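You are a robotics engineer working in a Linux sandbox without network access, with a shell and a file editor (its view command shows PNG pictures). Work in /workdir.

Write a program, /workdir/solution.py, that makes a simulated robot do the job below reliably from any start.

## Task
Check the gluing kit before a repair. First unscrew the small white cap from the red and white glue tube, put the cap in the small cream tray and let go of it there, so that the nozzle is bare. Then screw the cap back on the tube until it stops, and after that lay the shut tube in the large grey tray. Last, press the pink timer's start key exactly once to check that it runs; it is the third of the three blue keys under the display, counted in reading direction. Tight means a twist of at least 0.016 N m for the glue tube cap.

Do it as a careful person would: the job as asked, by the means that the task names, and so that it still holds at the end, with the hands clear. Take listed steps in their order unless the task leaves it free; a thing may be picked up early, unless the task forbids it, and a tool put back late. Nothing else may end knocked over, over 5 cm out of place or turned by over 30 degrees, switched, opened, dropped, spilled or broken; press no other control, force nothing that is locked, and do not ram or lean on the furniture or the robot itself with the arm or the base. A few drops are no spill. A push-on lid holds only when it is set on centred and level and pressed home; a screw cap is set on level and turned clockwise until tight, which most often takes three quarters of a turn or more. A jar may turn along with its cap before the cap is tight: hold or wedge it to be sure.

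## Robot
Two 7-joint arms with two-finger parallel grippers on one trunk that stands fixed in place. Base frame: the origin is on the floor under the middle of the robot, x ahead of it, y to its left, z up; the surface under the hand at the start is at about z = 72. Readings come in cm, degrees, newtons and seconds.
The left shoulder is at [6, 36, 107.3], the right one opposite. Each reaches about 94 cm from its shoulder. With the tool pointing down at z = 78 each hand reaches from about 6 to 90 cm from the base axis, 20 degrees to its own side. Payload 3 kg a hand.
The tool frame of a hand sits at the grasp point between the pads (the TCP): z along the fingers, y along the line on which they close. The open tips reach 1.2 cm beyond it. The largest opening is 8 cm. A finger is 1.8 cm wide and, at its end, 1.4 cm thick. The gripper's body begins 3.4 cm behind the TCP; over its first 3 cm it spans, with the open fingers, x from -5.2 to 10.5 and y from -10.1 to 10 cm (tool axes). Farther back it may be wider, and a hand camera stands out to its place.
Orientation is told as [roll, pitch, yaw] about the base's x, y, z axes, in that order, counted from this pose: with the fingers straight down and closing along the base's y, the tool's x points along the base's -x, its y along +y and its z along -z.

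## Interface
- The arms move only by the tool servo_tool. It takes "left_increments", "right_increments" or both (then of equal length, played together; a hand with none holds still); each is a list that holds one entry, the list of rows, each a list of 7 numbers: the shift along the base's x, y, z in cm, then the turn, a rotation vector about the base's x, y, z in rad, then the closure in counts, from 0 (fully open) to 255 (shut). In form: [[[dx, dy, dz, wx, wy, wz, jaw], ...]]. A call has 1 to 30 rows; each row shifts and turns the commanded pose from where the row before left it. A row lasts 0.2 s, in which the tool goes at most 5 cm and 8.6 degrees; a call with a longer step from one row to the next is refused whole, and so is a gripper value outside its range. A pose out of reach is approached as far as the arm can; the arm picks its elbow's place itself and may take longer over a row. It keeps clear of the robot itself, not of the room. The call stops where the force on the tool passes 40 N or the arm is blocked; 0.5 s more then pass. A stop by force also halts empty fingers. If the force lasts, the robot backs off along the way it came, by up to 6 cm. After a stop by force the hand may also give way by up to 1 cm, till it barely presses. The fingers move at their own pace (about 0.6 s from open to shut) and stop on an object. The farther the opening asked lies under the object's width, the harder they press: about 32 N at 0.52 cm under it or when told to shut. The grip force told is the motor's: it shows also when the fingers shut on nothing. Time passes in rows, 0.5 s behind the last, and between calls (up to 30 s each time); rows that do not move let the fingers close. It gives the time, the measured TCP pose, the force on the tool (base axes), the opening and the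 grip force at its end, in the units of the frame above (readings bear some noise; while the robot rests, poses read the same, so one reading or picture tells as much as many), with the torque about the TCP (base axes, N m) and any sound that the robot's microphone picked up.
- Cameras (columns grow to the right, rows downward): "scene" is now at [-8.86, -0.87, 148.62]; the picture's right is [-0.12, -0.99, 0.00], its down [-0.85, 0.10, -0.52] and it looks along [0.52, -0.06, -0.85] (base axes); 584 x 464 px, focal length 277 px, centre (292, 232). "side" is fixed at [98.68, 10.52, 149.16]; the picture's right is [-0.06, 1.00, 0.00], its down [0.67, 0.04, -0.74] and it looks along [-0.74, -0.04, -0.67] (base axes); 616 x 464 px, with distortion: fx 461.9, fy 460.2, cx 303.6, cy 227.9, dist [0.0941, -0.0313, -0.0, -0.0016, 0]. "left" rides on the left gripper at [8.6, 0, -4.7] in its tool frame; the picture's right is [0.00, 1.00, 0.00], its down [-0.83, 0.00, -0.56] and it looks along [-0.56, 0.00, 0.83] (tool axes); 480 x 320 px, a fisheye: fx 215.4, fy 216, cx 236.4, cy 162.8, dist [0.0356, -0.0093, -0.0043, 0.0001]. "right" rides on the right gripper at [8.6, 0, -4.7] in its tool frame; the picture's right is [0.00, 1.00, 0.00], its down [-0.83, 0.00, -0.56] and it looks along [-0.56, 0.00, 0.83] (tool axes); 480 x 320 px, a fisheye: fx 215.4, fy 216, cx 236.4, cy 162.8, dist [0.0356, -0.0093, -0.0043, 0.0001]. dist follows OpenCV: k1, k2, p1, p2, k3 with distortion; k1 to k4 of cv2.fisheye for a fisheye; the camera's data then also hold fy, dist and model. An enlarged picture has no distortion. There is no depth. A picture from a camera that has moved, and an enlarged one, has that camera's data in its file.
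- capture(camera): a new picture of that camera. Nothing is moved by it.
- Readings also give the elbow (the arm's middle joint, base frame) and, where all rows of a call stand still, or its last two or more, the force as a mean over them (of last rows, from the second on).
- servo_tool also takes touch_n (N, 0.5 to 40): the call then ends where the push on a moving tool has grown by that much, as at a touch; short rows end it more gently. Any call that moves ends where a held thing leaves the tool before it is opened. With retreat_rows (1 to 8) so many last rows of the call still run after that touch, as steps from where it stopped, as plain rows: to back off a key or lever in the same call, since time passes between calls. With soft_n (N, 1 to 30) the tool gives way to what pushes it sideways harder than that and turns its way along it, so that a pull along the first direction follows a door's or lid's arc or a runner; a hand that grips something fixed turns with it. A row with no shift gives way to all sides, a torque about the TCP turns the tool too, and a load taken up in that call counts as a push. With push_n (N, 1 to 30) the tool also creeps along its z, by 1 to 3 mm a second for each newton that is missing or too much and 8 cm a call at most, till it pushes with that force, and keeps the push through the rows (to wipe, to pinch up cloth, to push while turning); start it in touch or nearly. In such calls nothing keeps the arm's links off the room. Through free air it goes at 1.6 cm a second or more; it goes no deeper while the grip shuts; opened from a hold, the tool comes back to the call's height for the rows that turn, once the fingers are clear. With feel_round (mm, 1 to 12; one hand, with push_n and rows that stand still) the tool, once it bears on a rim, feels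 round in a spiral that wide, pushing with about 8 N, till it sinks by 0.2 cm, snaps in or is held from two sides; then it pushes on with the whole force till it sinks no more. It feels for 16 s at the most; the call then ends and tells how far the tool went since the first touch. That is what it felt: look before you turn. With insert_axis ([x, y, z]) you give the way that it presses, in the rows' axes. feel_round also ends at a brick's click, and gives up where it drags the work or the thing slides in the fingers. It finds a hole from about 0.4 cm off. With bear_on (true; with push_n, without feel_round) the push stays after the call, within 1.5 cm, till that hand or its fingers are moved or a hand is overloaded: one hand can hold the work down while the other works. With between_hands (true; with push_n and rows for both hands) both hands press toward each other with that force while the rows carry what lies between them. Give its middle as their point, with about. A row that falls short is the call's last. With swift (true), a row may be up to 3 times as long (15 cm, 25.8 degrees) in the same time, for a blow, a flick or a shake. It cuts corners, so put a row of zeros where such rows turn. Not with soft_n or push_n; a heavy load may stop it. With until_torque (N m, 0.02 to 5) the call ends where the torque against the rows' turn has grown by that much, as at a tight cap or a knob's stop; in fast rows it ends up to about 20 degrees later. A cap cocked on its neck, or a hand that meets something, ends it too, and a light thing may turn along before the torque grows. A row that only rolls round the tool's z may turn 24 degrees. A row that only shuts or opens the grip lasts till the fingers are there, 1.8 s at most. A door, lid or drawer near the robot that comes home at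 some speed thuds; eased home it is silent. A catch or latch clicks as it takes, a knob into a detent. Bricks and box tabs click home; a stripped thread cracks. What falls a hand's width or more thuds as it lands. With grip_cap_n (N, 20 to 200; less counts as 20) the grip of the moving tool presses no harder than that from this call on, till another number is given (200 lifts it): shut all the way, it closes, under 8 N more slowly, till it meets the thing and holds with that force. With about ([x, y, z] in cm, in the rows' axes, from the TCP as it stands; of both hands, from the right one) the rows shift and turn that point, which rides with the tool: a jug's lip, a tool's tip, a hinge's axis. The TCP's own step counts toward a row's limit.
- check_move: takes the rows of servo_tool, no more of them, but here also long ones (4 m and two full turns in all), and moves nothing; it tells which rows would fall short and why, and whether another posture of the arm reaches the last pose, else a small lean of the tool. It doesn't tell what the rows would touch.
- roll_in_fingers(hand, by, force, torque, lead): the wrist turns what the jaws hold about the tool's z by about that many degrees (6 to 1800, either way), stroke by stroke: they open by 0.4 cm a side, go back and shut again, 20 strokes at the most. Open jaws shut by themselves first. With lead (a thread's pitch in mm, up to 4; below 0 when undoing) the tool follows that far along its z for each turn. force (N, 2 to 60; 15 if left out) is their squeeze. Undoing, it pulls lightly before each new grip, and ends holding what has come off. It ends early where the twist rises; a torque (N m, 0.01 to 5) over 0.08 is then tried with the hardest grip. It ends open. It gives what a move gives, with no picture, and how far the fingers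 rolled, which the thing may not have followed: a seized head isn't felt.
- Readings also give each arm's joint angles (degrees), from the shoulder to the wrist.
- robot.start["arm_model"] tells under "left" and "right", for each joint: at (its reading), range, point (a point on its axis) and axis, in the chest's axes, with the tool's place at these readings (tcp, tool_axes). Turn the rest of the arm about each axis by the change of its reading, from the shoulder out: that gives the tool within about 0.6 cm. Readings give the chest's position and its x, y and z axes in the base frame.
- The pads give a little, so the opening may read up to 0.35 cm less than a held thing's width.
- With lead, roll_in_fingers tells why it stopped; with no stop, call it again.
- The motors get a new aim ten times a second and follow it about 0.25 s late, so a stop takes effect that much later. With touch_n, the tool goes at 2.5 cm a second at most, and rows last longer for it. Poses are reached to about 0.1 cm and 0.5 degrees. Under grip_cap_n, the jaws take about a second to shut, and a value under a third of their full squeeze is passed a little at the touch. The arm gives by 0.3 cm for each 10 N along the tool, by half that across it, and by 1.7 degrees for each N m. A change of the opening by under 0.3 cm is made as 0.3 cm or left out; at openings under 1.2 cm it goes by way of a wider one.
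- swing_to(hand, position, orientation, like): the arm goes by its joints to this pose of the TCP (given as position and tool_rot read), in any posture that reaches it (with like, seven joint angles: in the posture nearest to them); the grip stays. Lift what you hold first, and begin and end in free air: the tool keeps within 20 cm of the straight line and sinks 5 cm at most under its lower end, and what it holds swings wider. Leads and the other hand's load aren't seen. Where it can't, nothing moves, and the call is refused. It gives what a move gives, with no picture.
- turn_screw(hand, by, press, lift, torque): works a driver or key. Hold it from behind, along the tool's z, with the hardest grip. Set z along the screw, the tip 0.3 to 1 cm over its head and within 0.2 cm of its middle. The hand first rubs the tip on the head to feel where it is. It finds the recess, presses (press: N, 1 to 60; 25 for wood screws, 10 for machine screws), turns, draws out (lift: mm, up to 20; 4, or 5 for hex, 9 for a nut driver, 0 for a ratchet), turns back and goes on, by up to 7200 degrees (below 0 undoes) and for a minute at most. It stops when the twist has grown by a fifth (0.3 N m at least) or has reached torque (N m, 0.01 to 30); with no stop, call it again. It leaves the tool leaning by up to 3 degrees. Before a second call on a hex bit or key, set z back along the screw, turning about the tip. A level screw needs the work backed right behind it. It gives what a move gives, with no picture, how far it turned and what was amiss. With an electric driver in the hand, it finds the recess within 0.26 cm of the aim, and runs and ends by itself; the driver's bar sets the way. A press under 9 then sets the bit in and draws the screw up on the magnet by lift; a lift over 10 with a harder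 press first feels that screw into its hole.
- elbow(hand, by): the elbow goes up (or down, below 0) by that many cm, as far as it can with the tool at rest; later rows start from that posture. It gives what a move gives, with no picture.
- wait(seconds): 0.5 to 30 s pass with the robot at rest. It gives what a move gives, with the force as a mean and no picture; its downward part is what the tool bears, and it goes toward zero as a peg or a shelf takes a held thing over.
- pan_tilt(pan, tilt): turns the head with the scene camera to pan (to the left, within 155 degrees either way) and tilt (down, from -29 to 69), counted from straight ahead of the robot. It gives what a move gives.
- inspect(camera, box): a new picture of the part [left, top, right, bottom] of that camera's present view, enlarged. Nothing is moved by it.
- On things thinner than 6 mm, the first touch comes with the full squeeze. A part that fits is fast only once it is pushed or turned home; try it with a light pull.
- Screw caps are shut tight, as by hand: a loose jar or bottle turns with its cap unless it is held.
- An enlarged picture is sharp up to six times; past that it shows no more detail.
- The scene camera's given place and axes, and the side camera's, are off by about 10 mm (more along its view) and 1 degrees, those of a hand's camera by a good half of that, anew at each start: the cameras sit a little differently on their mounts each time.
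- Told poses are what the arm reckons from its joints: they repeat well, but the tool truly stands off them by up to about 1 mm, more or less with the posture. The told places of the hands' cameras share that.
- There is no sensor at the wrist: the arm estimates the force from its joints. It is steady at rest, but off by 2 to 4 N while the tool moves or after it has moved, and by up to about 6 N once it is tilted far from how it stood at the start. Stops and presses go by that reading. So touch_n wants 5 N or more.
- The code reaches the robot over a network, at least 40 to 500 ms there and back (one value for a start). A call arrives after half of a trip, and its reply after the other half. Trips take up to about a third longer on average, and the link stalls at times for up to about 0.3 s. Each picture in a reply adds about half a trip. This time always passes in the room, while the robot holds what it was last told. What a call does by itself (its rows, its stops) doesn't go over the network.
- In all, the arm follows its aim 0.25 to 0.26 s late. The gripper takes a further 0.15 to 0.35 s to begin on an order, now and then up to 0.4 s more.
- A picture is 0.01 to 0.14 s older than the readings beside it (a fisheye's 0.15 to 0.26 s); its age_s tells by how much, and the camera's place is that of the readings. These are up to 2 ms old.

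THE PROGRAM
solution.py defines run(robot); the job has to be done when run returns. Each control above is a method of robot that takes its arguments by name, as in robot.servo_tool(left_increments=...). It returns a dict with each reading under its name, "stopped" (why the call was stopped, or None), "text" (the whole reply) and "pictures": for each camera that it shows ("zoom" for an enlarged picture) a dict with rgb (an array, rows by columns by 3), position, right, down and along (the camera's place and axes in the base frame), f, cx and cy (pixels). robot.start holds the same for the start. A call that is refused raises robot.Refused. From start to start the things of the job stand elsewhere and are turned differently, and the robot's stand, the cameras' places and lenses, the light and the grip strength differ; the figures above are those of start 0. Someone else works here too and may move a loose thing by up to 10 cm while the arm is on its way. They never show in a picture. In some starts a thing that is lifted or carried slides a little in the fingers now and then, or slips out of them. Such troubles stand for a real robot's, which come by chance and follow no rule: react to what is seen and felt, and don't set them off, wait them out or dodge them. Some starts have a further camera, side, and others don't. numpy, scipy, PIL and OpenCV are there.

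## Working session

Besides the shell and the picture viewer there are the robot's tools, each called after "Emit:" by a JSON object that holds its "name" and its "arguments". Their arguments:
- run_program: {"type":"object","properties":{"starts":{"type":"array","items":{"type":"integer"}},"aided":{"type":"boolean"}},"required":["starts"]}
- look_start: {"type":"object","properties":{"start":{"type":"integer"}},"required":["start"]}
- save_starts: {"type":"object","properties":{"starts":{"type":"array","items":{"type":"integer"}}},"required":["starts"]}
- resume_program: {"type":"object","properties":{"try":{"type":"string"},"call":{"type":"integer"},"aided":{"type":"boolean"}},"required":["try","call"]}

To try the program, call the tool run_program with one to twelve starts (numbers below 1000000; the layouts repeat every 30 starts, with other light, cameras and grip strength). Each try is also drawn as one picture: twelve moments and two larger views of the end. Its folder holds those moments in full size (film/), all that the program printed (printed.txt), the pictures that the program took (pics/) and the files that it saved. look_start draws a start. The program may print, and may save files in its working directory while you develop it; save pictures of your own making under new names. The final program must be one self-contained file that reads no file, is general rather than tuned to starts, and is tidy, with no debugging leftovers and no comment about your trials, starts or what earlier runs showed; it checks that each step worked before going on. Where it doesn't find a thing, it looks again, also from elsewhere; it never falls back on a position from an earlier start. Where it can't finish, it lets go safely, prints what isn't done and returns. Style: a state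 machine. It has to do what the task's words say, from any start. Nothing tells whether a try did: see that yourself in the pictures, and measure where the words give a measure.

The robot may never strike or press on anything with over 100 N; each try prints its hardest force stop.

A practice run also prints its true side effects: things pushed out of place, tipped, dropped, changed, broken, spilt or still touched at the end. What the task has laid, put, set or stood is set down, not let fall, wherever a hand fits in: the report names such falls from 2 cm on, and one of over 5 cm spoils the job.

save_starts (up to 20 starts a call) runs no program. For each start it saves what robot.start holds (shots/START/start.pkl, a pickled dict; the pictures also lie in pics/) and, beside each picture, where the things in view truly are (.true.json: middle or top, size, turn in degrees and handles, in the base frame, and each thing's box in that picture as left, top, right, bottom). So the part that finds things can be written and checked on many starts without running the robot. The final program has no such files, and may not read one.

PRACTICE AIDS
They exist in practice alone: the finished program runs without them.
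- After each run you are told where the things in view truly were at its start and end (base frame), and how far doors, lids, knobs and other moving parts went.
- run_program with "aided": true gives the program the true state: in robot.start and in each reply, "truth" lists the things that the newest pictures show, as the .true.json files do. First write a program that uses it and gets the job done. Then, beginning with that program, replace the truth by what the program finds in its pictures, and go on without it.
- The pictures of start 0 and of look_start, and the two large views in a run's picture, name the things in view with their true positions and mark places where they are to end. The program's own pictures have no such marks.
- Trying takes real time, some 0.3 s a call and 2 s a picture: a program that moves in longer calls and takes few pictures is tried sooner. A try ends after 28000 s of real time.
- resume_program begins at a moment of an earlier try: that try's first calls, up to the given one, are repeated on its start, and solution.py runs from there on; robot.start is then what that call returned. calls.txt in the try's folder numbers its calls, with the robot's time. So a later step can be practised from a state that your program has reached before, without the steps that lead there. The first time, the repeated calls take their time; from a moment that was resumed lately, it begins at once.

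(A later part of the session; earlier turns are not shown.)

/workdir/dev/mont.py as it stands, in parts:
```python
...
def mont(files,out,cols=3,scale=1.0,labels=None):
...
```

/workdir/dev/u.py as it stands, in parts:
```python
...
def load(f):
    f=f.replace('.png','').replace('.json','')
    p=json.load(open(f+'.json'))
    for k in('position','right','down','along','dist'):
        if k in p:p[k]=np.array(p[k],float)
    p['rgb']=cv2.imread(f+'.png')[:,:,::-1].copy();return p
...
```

```bash
cd /workdir; ls; ls dev runs; cat lib0.py; cat dev/u.py; cat dev/mont.py
```

```text
__pycache__
dev
lib0.py
pics
runs
shots
solution.py
start0
v
dev:
aided1.py
last.sh
mont.py
summ.py
u.py

runs:
003_start1
004_start1
005_start1
006_start1
007_start1
008_start1
009_start1
010_start1
011_start1
012_start1
013_start30
013_start33
013_start39
013_start56
import numpy as np, cv2
from scipy.spatial.transform import Rotation as Rot
R0=np.diag([-1.,1.,-1.])
def rpy2R(rpy): return Rot.from_euler('xyz',rpy,degrees=True).as_matrix()@R0
def R2rpy(R): return Rot.from_matrix(R@R0).as_euler('xyz',degrees=True)
def jaw(gap): return float(np.clip(255*(1-gap/8),0,255))
def project(p,P):
    P=np.atleast_2d(P)-p['position']
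    x,y,z=P@p['right'],P@p['down'],P@p['along']
    fy=p.get('fy',p['f'])
    if p.get('model')=='fisheye':
        r=np.hypot(x,y)+1e-9;th=np.arctan2(r,z);k=p['dist']
        d=th*(1+k[0]*th**2+k[1]*th**4+k[2]*th**6+k[3]*th**8)
        return np.c_[p['cx']+p['f']*d*x/r,p['cy']+fy*d*y/r]
    x,y=x/z,y/z
    if 'dist' in p:
        k=p['dist'];r2=x*x+y*y;s=1+k[0]*r2+k[1]*r2**2+k[4]*r2**3
        x,y=x*s+2*k[2]*x*y+k[3]*(r2+2*x*x),y*s+k[2]*(r2+2*y*y)+2*k[3]*x*y
    return np.c_[p['cx']+p['f']*x,p['cy']+fy*y]
class Bot:
    def __init__(s,robot):
        s.r=robot;s.last=dict(robot.start);s.jaw={h:jaw(robot.start[h+'_finger_gap']) for h in('left','right')}
    def up(s,o):
        s.last.update(o);return o
    def call(s,name,**k):
        return s.up(getattr(s.r,name)(**k))
    def pose(s,h): return np.array(s.last[h+'_position'],float),rpy2R(s.last[h+'_tool_rot'])
    def move(s,h,pos=None,R=None,gap=None,step=4.,turn=8.,**kw):
        p0,Ra=s.pose(h)
        pos=p0 if pos is None else np.array(pos,float);R=Ra if R is None else R
        if gap is not None:s.jaw[h]=jaw(gap)
        d=pos-p0;w=Rot.from_matrix(R@Ra.T).as_rotvec()
        n=int(max(1,np.ceil(np.linalg.norm(d)/step),np.ceil(np.degrees(np.linalg.norm(w))/turn)))
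        rows=[[*map(float,d/n),*map(float,w/n),s.jaw[h]]]*n
        for i in range(0,n,30):
            o=s.call('servo_tool',**{h+'_increments':[rows[i:i+30]]},**kw)
            if o['stopped']: print('STOP',o['stopped']);break
        return o
    def grip(s,h,gap,**kw):
        s.jaw[h]=jaw(gap)
        return s.call('servo_tool',**{h+'_increments':[[[0,0,0,0,0,0,s.jaw[h]]]]},**kw)
    def zoom(s,cam,P,half):
        p=s.call('capture',camera=cam)['pictures'][cam]
        u,v=project(p,P)[0]
        H,W=p['rgb'].shape[:2]
        u=np.clip(u,half,W-half);v=np.clip(v,half,H-half)
        return s.call('inspect',camera=cam,box=[int(u-half),int(v-half),int(u+half),int(v+half)])['pictures']['zoom']
    def show(s,h):
        l=s.last;print(h,l['clock'],l[h+'_position'],l[h+'_tool_rot'],'F',l[h+'_force'],'M',l[h+'_moment'],'gap',l[h+'_finger_gap'],'g',l[h+'_grasp_force'],'q',l[h+'_joint angles'])
def truth(o,name):
    for t in o.get('truth',[]):
        if t['name']==name and 'centre' in t:return t
def Rz(a): return Rot.from_euler('z',a,degrees=True).as_matrix()
def frame(z,x):
    z=np.array(z,float);z/=np.linalg.norm(z);x=np.array(x,float);x-=z*(x@z);x/=np.linalg.norm(x)
    return np.c_[x,np.cross(z,x),z]
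def T(o,*names):
    for n in names or ('glue tube','glue tube cap'):
        t=truth(o,n);print('   truth',n,t and {k:v for k,v in t.items() if k not in('name','size','box')})
def extra(o): return {k:v for k,v in o.items() if not k.startswith(('left','right','chest','head','text','truth','pictures'))}
import json,cv2,numpy as np,sys,glob
sys.path.insert(0,'/workdir')
from lib0 import *
def load(f):
    f=f.replace('.png','').replace('.json','')
    p=json.load(open(f+'.json'))
    for k in('position','right','down','along','dist'):
        if k in p:p[k]=np.array(p[k],float)
    p['rgb']=cv2.imread(f+'.png')[:,:,::-1].copy();return p
def ortho(p,O,ex,ey,wx,wy,res):
    xs=np.arange(-wx/2,wx/2,res);ys=np.arange(-wy/2,wy/2,res)
    X,Y=np.meshgrid(xs,ys);P=np.array(O)+X[...,None]*np.array(ex)+Y[...,None]*np.array(ey)
    uv=project(p,P.reshape(-1,3)).reshape(*X.shape,2).astype(np.float32)
    return cv2.remap(p['rgb'],uv[...,0],uv[...,1],cv2.INTER_LINEAR)
def grid(im,res,wx,wy,step=1):
    im=im.copy()
    for x in np.arange(-int(wx/2),int(wx/2)+1,step):
        u=int((x+wx/2)/res);cv2.line(im,(u,0),(u,12),(255,255,0),1);cv2.putText(im,f'{x:g}',(u+2,24),0,0.4,(255,255,0))
        for y in np.arange(-int(wy/2),int(wy/2)+1,step): cv2.circle(im,(u,int((y+wy/2)/res)),1,(0,255,0),-1)
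    return im
import sys,cv2,numpy as np
def mont(files,out,cols=3,scale=1.0,labels=None):
    ims=[cv2.imread(f) if isinstance(f,str) else f for f in files]
    ims=[cv2.resize(i,None,fx=scale,fy=scale,interpolation=cv2.INTER_AREA if scale<1 else cv2.INTER_CUBIC) for i in ims]
    h=max(i.shape[0] for i in ims);w=max(i.shape[1] for i in ims)
    rows=(len(ims)+cols-1)//cols
    M=np.zeros((rows*h,cols*w,3),np.uint8)
    for k,i in enumerate(ims):
        i=i.copy()
        lab=labels[k] if labels else (files[k][-32:] if isinstance(files[k],str) else str(k))
        cv2.putText(i,lab,(3,12),0,0.4,(0,0,0),3);cv2.putText(i,lab,(3,12),0,0.4,(0,255,255),1)
        M[k//cols*h:k//cols*h+i.shape[0],k%cols*w:k%cols*w+i.shape[1]]=i
    cv2.imwrite(out,M)
if __name__=='__main__':
    mont(sys.argv[4:],sys.argv[1],int(sys.argv[2]),float(sys.argv[3]))
```

```bash
cd /workdir; cat dev/aided1.py
```

```text
import sys,os,time,pickle
sys.path.insert(0,'/workdir')
from lib0 import rpy2R,R2rpy,jaw,project,truth,Rz,frame,extra
import numpy as np
from scipy.spatial.transform import Rotation as Rot
MP=np.array([8.6,0,-4.7]);MA=np.array([[0,1,0],[-.827,0,-.5622],[-.5622,0,.827]])
UP=np.array([0,0,1.])
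class Abort(Exception):pass
class Bot:
    def __init__(s,robot):
        s.r=robot;s.last=dict(robot.start);s.jaw={'left':0.,'right':0.};s.cmd={h:s.pose(h) for h in s.jaw}
        s.lens=robot.start['pictures'];s.log=[];s.known={};s.note(robot.start);s.t0=time.time()
    def note(s,o):
        for t in o.get('truth',[]):
            k=t['name']
            if 'centre' in t:
                if k in s.known and k in('screw tray','scrap tray','pink kitchen timer') and np.linalg.norm(np.subtract(t['centre'],s.known[k]['centre']))>.25:print('MOVED',k,s.known[k]['centre'],t['centre'],t['yaw'])
                s.known[k]=t
    def call(s,name,**k):
        o=getattr(s.r,name)(**k);s.last.update(o);s.note(o)
        e={k:v for k,v in extra(o).items() if v and k!='clock' and not k.startswith('stopped in')}
        if e:print('  !',s.last['clock'],name,e)
        return o
    def pose(s,h): return np.array(s.last[h+'_position'],float),rpy2R(s.last[h+'_tool_rot'])
    def rows(s,h,way,step,turn):
        p,R=s.cmd[h];rows=[]
        for q,S in way:
            q=p if q is None else np.array(q,float);S=R if S is None else S
            d=q-p;w=Rot.from_matrix(S@R.T).as_rotvec()
            n=int(max(1,np.ceil(np.linalg.norm(d)/step),np.ceil(np.degrees(np.linalg.norm(w))/turn)))
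            rows+=[[*map(float,d/n),*map(float,w/n),s.jaw[h]]]*n;p,R=q,S
        s.cmd[h]=(p,R);return rows
    def go(s,step=4.5,turn=8.3,still=0,kw={},**ways):
        rows={h:s.rows(h,w,step,turn) for h,w in ways.items()};n=max(map(len,rows.values()))+still
        for h in rows:rows[h]+=[[0,0,0,0,0,0,s.jaw[h]]]*(n-len(rows[h]))
        for i in range(0,n,30):
            o=s.call('servo_tool',**{h+'_increments':[r[i:i+30]] for h,r in rows.items()},**kw)
            if o['stopped']:
                for h in rows:s.cmd[h]=s.pose(h)
                if 'as much as was asked' not in o['stopped'] and 'torque' not in o['stopped']:
                    s.snap('stop','scene');s.call('wait',seconds=1.5);s.snap('stop','scene');s.snap('stop','left');s.snap('stop','right');raise Abort(o['stopped'])
                break
        return o
    def spin(s,a,dz=0,turn=23,still=0,**kw):
        p,R=s.cmd['left'];n=int(np.ceil(abs(a)/100))
        return s.go(left=[(p-R[:,2]*dz*k/n,R@Rz(-a*k/n)) for k in range(1,n+1)],turn=turn,still=still,kw=kw)
    def grip(s,h,gap):
        s.jaw[h]=jaw(gap)
        return s.call('servo_tool',**{h+'_increments':[[[0,0,0,0,0,0,s.jaw[h]]]]},grip_cap_n=20)
    def snap(s,tag,cam,pts=None,margin=10):
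        if pts is None:p=s.call('capture',camera=cam)['pictures'][cam]
        else:
            c=dict(s.lens[cam])
            if cam in s.jaw:
                t,R=s.pose(cam);c['position']=t+R@MP;c['right'],c['down'],c['along']=MA@R.T
            uv=project(c,np.array(pts,float));H,W=c['rgb'].shape[:2];lo=uv.min(0);hi=uv.max(0)
            half=min((hi-lo).max()/2+margin,H/2-1);u,v=np.clip((lo+hi)/2,half,[W-half,H-half])
            p=s.call('inspect',camera=cam,box=[int(u-half),int(v-half),int(u+half),int(v+half)])['pictures']['zoom']
        s.log.append(dict(tag=tag,cam=cam,pic=p,state={k:v for k,v in s.last.items() if k.startswith(('left','right','clock'))},truth=s.last.get('truth'),known=dict(s.known)))
        out=[]
        for n,h in(('glue tube','right'),('glue tube cap','left')):
            t=truth(s.last,n)
            if t:
                q,R=s.pose(h);d=(t['centre']-q)@R
                out.append(f"{t['centre']} y{t['yaw']:.0f} t{t['tilt']}"+(f" in {np.round(d,2).tolist()}" if np.linalg.norm(d)<5 else ''))
            else:out.append('-')
        print(f"{s.last['clock']:.0f}s/{time.time()-s.t0:.0f}",tag,cam,' | '.join(out))
        return p
    def at(s,n):return np.array(s.known[n]['centre'])
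    def show(s,h):
        l=s.last;print('  ',h,l[h+'_position'],'F',l[h+'_force'],'M',l[h+'_moment'],'gap',l[h+'_finger_gap'],'q',np.round(l[h+'_joint angles']).tolist())
def down(y,p=0):return Rz(y)@rpy2R([0,-p,0])
def ball(c,r):return [c+r*d for d in np.r_[np.eye(3),-np.eye(3)]]
def fingers(b,h):
    t,R=b.pose(h);g=b.last[h+'_finger_gap']/2+2
    return [t+R@[1,y,z] for y in(-g,g) for z in(-2,1.2)]
def job(b):
    b.jaw['right']=jaw(5.5);b.jaw['left']=jaw(5.5)
    b.go(left=[([42,40,98],down(0))],right=[([42,-32,104],down(40))])
    b.snap('survey','scene',[[x,y,72] for x in(30,80) for y in(-55,45)],0)
    b.snap('fingers','left',fingers(b,'left'));b.snap('fingers','right',fingers(b,'right'))
    def grasp():
        t=b.known['glue tube'];a=np.radians(t['yaw']-90);g=b.at('glue tube')+2.2*np.array([np.cos(a),np.sin(a),0]);g[2]=73.45
        return g,(t['yaw']+270)%360
    g,y=grasp()
    b.go(right=[((g+[42,-32,104])/2+[0,0,6],down(110)),(g+13*UP,down(y))],still=1)
    b.snap('tube_far','right',ball(b.at('glue tube'),9))
    for k in range(3):
        g,y=grasp();b.go(right=[(g+4*UP,down(y,5))],still=1);b.snap('tube_near','right',ball(b.at('glue tube'),7))
        if np.linalg.norm(grasp()[0]-g)<.3:break
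    b.snap('fingers','right',fingers(b,'right'))
    b.go(right=[(g,None)],step=1.5);b.show('right');b.grip('right',0);b.snap('tube_gripped','right',ball(g,4))
    b.go(right=[(g+4*UP,None)],step=2);b.snap('tube_lifted','right',ball(g+4*UP,4));b.show('right')
    H=np.array([g[0]+9,np.clip(g[1],0,8),89.]);RA=frame(Rz(100)@[1,0,0],-UP)
    b.jaw['left']=jaw(2.4)
    b.go(right=[(H+[-4,0,-3],down(150)),(H,down(110)),(H,RA)],left=[([H[0],H[1]+26,101],down(55))])
    b.show('right');b.snap('tube_held','right',ball(H,4))
    def tube_pts(c):return ball(c,1.8)+ball(c-11*UP,1.5)
    c=b.at('glue tube cap')
    b.go(left=[(c+4*UP,None)],still=1);b.snap('capped','left',tube_pts(c))
    for a in(-45,-90,-90):
        b.spin(a,still=1);b.snap('capped','left',tube_pts(c))
    c=b.at('glue tube cap');t=b.known['glue tube']
    if t['tilt']>3:raise Abort('tilted')
    b.go(left=[(c+2*UP,down(-176)),(c+.1*UP,None)],step=1.5,still=1);b.snap('around_cap','left',ball(c,2.2))
    for k in range(3):
        if k:b.grip('left',2.2);b.spin(-240)
        b.grip('left',0);b.show('left');b.show('right');b.spin(240,.13,turn=15,still=2);b.show('left');b.show('right')
    p,_=b.cmd['left'];b.go(left=[(p+.35*UP,None)],still=2);b.show('right');b.snap('pulled','left',ball(p,2.2))
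    b.go(left=[(p+3.6*UP,None)],step=1.2);b.spin(-54,still=1)
    b.snap('off','left',ball(p+3.6*UP,2)+ball(p-2*UP,1.5));b.snap('off','right',ball(p+1.5*UP,2))
    tray=b.at('screw tray')
    b.go(left=[(p+[0,4,8],None)],right=[([H[0],min(H[1],tray[1]-18),H[2]],None)])
    b.go(left=[([tray[0],tray[1],100],down(0)),([tray[0]+2,tray[1],84],None)],still=1)
    b.snap('tray_far','left',ball(b.at('screw tray'),8));b.snap('cap_in_hand','left',ball(b.pose('left')[0],2))
    for k in range(3):
        tray=b.at('screw tray');b.go(left=[(tray+2.2*UP,None)],still=1);b.snap('tray_near','left',ball(tray,5.5))
        if np.linalg.norm(b.at('screw tray')-tray)<.3:break
    q=b.cmd['left'][0]-[0,0,b.known['glue tube cap']['foot_top_z'][0]-(tray[2]-.6)]
    b.go(left=[(q+.3*UP,None)],still=2);b.show('left')
    for k in range(4):
        f=b.last['left_force'][2];b.go(left=[(q+(.1-.15*k)*UP,None)],still=2);b.show('left')
        if b.last['left_force'][2]>f+2.5:break
    b.grip('left',3);q=b.pose('left')[0];b.snap('released','left',ball(q,2.5))
    b.go(left=[(q+5*UP,None)],still=5);b.snap('standing','left',ball(q,3.5))
    b.spin(-90,still=1);b.snap('standing','left',ball(q,3.5))
    cc=b.at('glue tube cap')
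    if b.known['glue tube cap']['tilt']>15:raise Abort('toppled')
    b.spin(90);b.go(left=[(cc+2*UP,None),(cc+.1*UP,None)],step=1.6);b.grip('left',0);b.snap('regripped','left',ball(cc,2.2))
    b.go(left=[(cc+4*UP,None)],step=2);b.snap('cap_lifted','left',ball(cc+4*UP,2.2))
    b.go(left=[([cc[0],cc[1],100],None),(c+[0,0,7],down(55))])
    b.go(right=[(H,None)]);b.go(left=[(c+4.2*UP,None)],still=1)
    for a in(0,-135,90):
        if a:b.spin(a,still=1)
        b.snap('nozzle','left',tube_pts(c)+ball(c+4.2*UP,2));b.snap('ring','right',ball(c+2*UP,2))
    tc=b.at('glue tube');aim=np.array([*(tc[:2]+(c-tc)[:2]*.0+b.off),tc[2]+6.12])+(b.cmd['left'][0]-b.at('glue tube cap'))
    b.go(left=[(aim+1.2*UP,None)],step=1,still=2);b.snap('over_neck','left',ball(c,2.5))
    F0=b.last['right_force'][2]
    b.go(left=[(aim+.5*UP,None)],step=.25,still=2);print('  dF',b.last['right_force'][2]-F0);b.show('left')
    if b.last['right_force'][2]-F0<-2.5:
        b.go(left=[(aim+.8*UP,None)]);t=b.last['clock']
        o=b.call('servo_tool',left_increments=[[[0,0,0,0,0,0,255]]*3],push_n=6,feel_round=2.5);b.cmd['left']=b.pose('left');print('  feel',b.last['clock']-t,o['text'][-200:]);b.show('left');b.show('right')
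        b.snap('felt','left',ball(c,2.5))
    else:b.go(left=[(aim+.2*UP,None)],step=.25,still=2);b.show('left');b.show('right')
    b.spin(-210,-.12,turn=15,still=2);b.show('left');b.show('right');b.snap('screwing','left',ball(c,2.5))
    b.grip('left',2.2);b.spin(240);b.grip('left',0);b.spin(-200,-.11,turn=15,still=2);b.show('right');b.snap('screwing','left',ball(c,2.5))
    b.grip('left',2.2);b.spin(180);b.grip('left',0);b.show('right');M0=b.last['right_moment'][2]
    for k in range(10):
        y0=b.last['left_tool_rot'][2];o=b.spin(-50,-.02,turn=5,until_torque=.04);print('  turned',(y0-b.last['left_tool_rot'][2])%360,'dM',round(b.last['right_moment'][2]-M0,2),b.last['left_moment'],b.last['left_finger_gap'])
        if b.last['right_moment'][2]-M0<-.045 or b.last['left_joint angles'][6]<-190:break
    b.snap('tight','left',ball(c,2.5));b.show('right');b.grip('left',2.4);b.show('right')
    b.go(left=[(c+4*UP,None)],still=1);b.snap('shut','left',tube_pts(c))
    b.spin(-((b.last['left_joint angles'][6]-30)));b.go(left=[([H[0],H[1]+28,100],None)])
    G=b.at('scrap tray');y=(b.known['scrap tray']['yaw']+30)%180-30
    b.go(right=[(H,down(110)),([G[0],G[1],92],down(y,5))],still=1);b.snap('grey_far','right',ball(G,13),0)
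    for k in range(3):
        G=b.at('scrap tray');y=(b.known['scrap tray']['yaw']+30)%180-30;q=G+1.5*Rz(y)@[1,0,0]
        b.go(right=[([q[0],q[1],80],down(y,5))],still=1);b.snap('grey_near','right')
        if np.linalg.norm(b.at('scrap tray')-G)<.3:break
    b.go(right=[([q[0],q[1],75],None)],step=2)
    b.go(right=[([q[0],q[1],73.3],None)],step=.2,kw=dict(touch_n=6));b.show('right');b.snap('laid','right',ball(q,4))
    b.grip('right',5);b.go(right=[([q[0],q[1],92],None)]);b.snap('laid','right',ball(G,13),0)
    b.jaw['left']=255;key=b.at('timer start key')
    b.go(left=[(b.at('pink kitchen timer')+[0,0,12],down(0))],still=1);b.snap('timer_far','left',ball(b.at('pink kitchen timer'),6))
    for k in range(3):
        key=b.at('timer start key');b.go(left=[(key+[0,-.25,4.5],down(-90))],still=1);b.snap('timer_near','left',ball(key,5))
        if np.linalg.norm(b.at('timer start key')-key)<.3:break
    b.go(left=[(key+[0,-.25,2.2],None)],still=1);b.show('left')
    b.go(left=[(key+[0,-.25,.9],None),(key+[0,-.25,3],None)],step=.3);b.show('left')
    b.go(left=[(b.at('pink kitchen timer')+[0,0,12],down(0))],still=1);b.snap('timer_after','left',ball(b.at('pink kitchen timer'),6))
    b.call('wait',seconds=1.5);b.snap('timer_after','left',ball(b.at('pink kitchen timer'),6))
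def run(robot):
    b=Bot(robot);b.off=np.zeros(2)
    try:job(b)
    except Abort as e:print('ABORT',e)
    finally:pickle.dump(b.log,open('log.pkl','wb'))
```

```bash
cd /workdir; cat > dev/logv.py <<'E'
import pickle,sys,numpy as np
sys.path.insert(0,'/workdir');sys.path.insert(0,'/workdir/dev')
from mont import mont
def L(r): return pickle.load(open(f'/workdir/runs/{r}/log.pkl','rb'))
if __name__=='__main__':
    out,cols,scale=sys.argv[1],int(sys.argv[2]),float(sys.argv[3])
    ims=[];labs=[]
    for a in sys.argv[4:]:
        r,tags=a.split(':');tags=tags.split(',')
        for i,e in enumerate(L(r)):
            if e['tag'] in tags or str(i) in tags:
                ims.append(e['pic']['rgb'][:,:,::-1].copy());labs.append(f"{r[-7:]} {i} {e['tag']} {e['cam']}")
    mont(ims,out,cols,scale,labs)
E
python3 - <<'E'
import sys;sys.path.insert(0,'/workdir/dev')
from logv import *
for r in(30,33,39,56):
    print(r,[(i,e['tag']) for i,e in enumerate(L(f'013_start{r}'))])
E
python3 dev/logv.py v/m1.png 4 0.8 013_start39:0,1,2,3,4,5,6,7,8,9,10,11,12,13,14,15
```

```text
30 [(0, 'survey'), (1, 'fingers'), (2, 'fingers'), (3, 'tube_far'), (4, 'tube_near'), (5, 'fingers'), (6, 'tube_gripped'), (7, 'tube_lifted'), (8, 'tube_held'), (9, 'capped'), (10, 'capped'), (11, 'capped'), (12, 'capped'), (13, 'around_cap'), (14, 'pulled'), (15, 'off'), (16, 'off'), (17, 'stop'), (18, 'stop'), (19, 'stop'), (20, 'stop')]
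33 [(0, 'survey'), (1, 'fingers'), (2, 'fingers'), (3, 'tube_far'), (4, 'tube_near'), (5, 'fingers'), (6, 'tube_gripped'), (7, 'tube_lifted'), (8, 'tube_held'), (9, 'capped'), (10, 'capped'), (11, 'capped'), (12, 'capped'), (13, 'around_cap'), (14, 'pulled'), (15, 'off'), (16, 'off'), (17, 'tray_far'), (18, 'cap_in_hand'), (19, 'tray_near'), (20, 'released'), (21, 'standing'), (22, 'standing'), (23, 'regripped'), (24, 'cap_lifted'), (25, 'nozzle'), (26, 'ring'), (27, 'nozzle'), (28, 'ring'), (29, 'nozzle'), (30, 'ring'), (31, 'over_neck'), (32, 'felt'), (33, 'screwing'), (34, 'screwing'), (35, 'tight'), (36, 'shut'), (37, 'grey_far'), (38, 'grey_near'), (39, 'laid'), (40, 'laid'), (41, 'timer_far'), (42, 'timer_near'), (43, 'timer_after'), (44, 'timer_after')]
39 [(0, 'survey'), (1, 'fingers'), (2, 'fingers'), (3, 'tube_far'), (4, 'tube_near'), (5, 'fingers'), (6, 'tube_gripped'), (7, 'tube_lifted'), (8, 'tube_held'), (9, 'capped'), (10, 'capped'), (11, 'capped'), (12, 'capped'), (13, 'around_cap'), (14, 'pulled'), (15, 'off'), (16, 'off'), (17, 'tray_far'), (18, 'cap_in_hand'), (19, 'tray_near'), (20, 'released'), (21, 'standing'), (22, 'standing'), (23, 'regripped'), (24, 'cap_lifted'), (25, 'nozzle'), (26, 'ring'), (27, 'nozzle'), (28, 'ring'), (29, 'nozzle'), (30, 'ring'), (31, 'over_neck'), (32, 'felt'), (33, 'screwing'), (34, 'screwing'), (35, 'tight'), (36, 'shut'), (37, 'grey_far'), (38, 'grey_near'), (39, 'laid'), (40, 'laid'), (41, 'timer_far'), (42, 'timer_near'), (43, 'timer_after'), (44, 'timer_after')]
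56 [(0, 'survey'), (1, 'fingers'), (2, 'fingers'), (3, 'tube_far'), (4, 'tube_near'), (5, 'fingers'), (6, 'tube_gripped'), (7, 'tube_lifted'), (8, 'tube_held'), (9, 'capped'), (10, 'capped'), (11, 'capped'), (12, 'capped'), (13, 'around_cap'), (14, 'pulled'), (15, 'off'), (16, 'off'), (17, 'tray_far'), (18, 'cap_in_hand'), (19, 'tray_near'), (20, 'released'), (21, 'standing'), (22, 'standing'), (23, 'regripped'), (24, 'cap_lifted'), (25, 'nozzle'), (26, 'ring'), (27, 'nozzle'), (28, 'ring'), (29, 'nozzle'), (30, 'ring'), (31, 'over_neck'), (32, 'felt'), (33, 'screwing'), (34, 'screwing'), (35, 'tight'), (36, 'shut'), (37, 'grey_far'), (38, 'grey_near'), (39, 'laid'), (40, 'laid'), (41, 'timer_far'), (42, 'timer_near'), (43, 'timer_after'), (44, 'timer_after')]
```

View /workdir/v/m1.png

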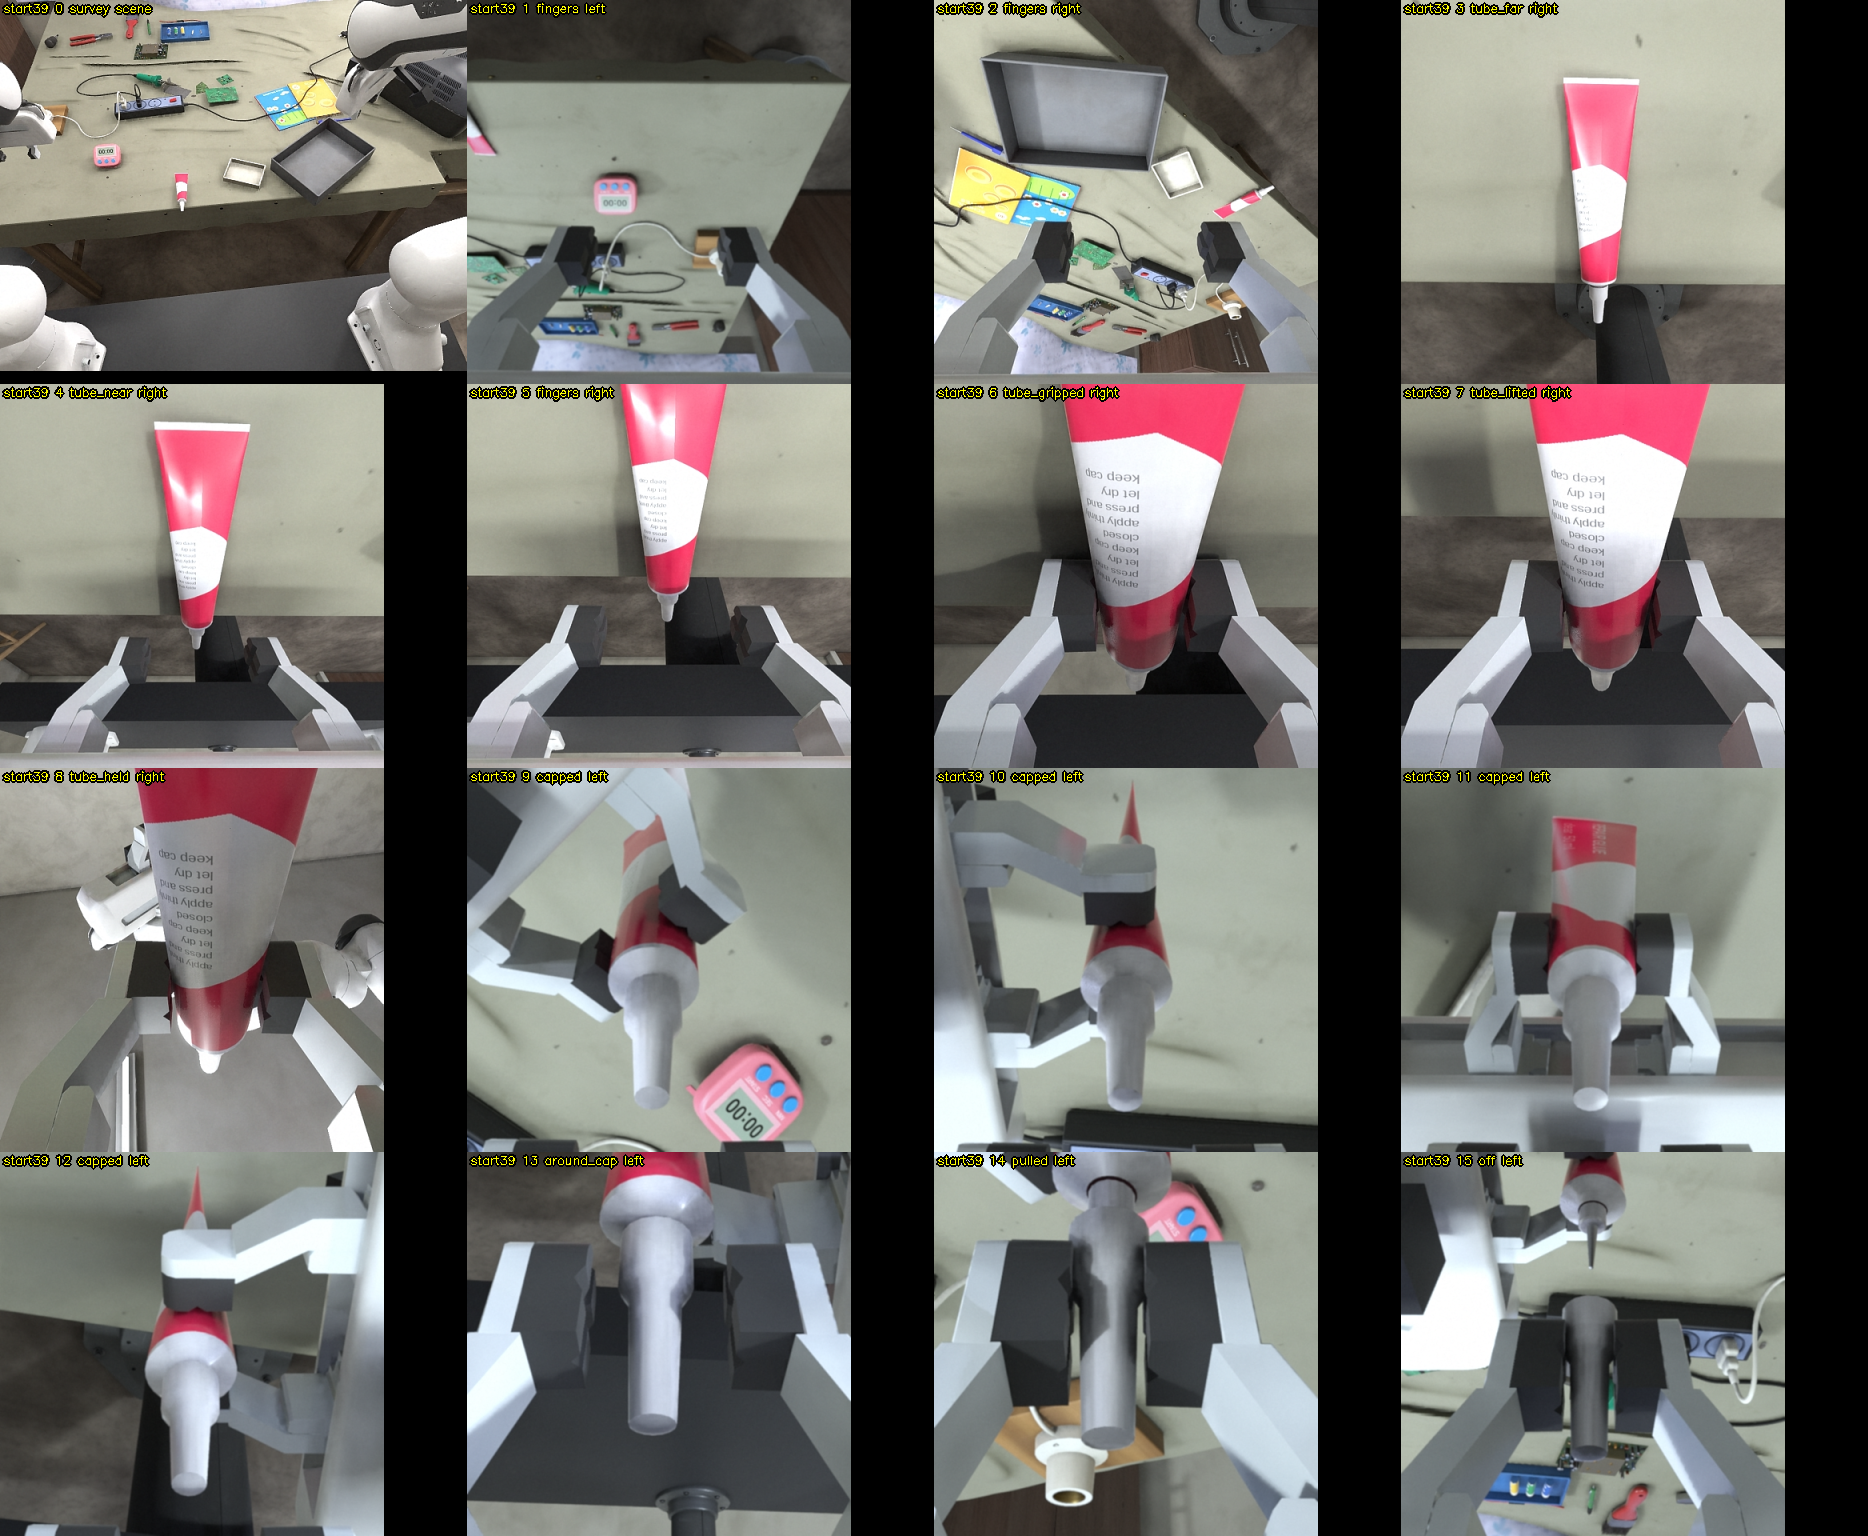

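```bash
cd /workdir; python3 dev/logv.py v/m1.png 5 0.72 013_start39:16,17,18,19,20,21,22,23,24,25,26,27,28,29,30,31,32,33,35,36; python3 dev/logv.py v/m2.png 4 0.75 013_start39:37,38,39,40,41,42,43,44 013_start30:17,18,19,20
```

```text
(no output)
```

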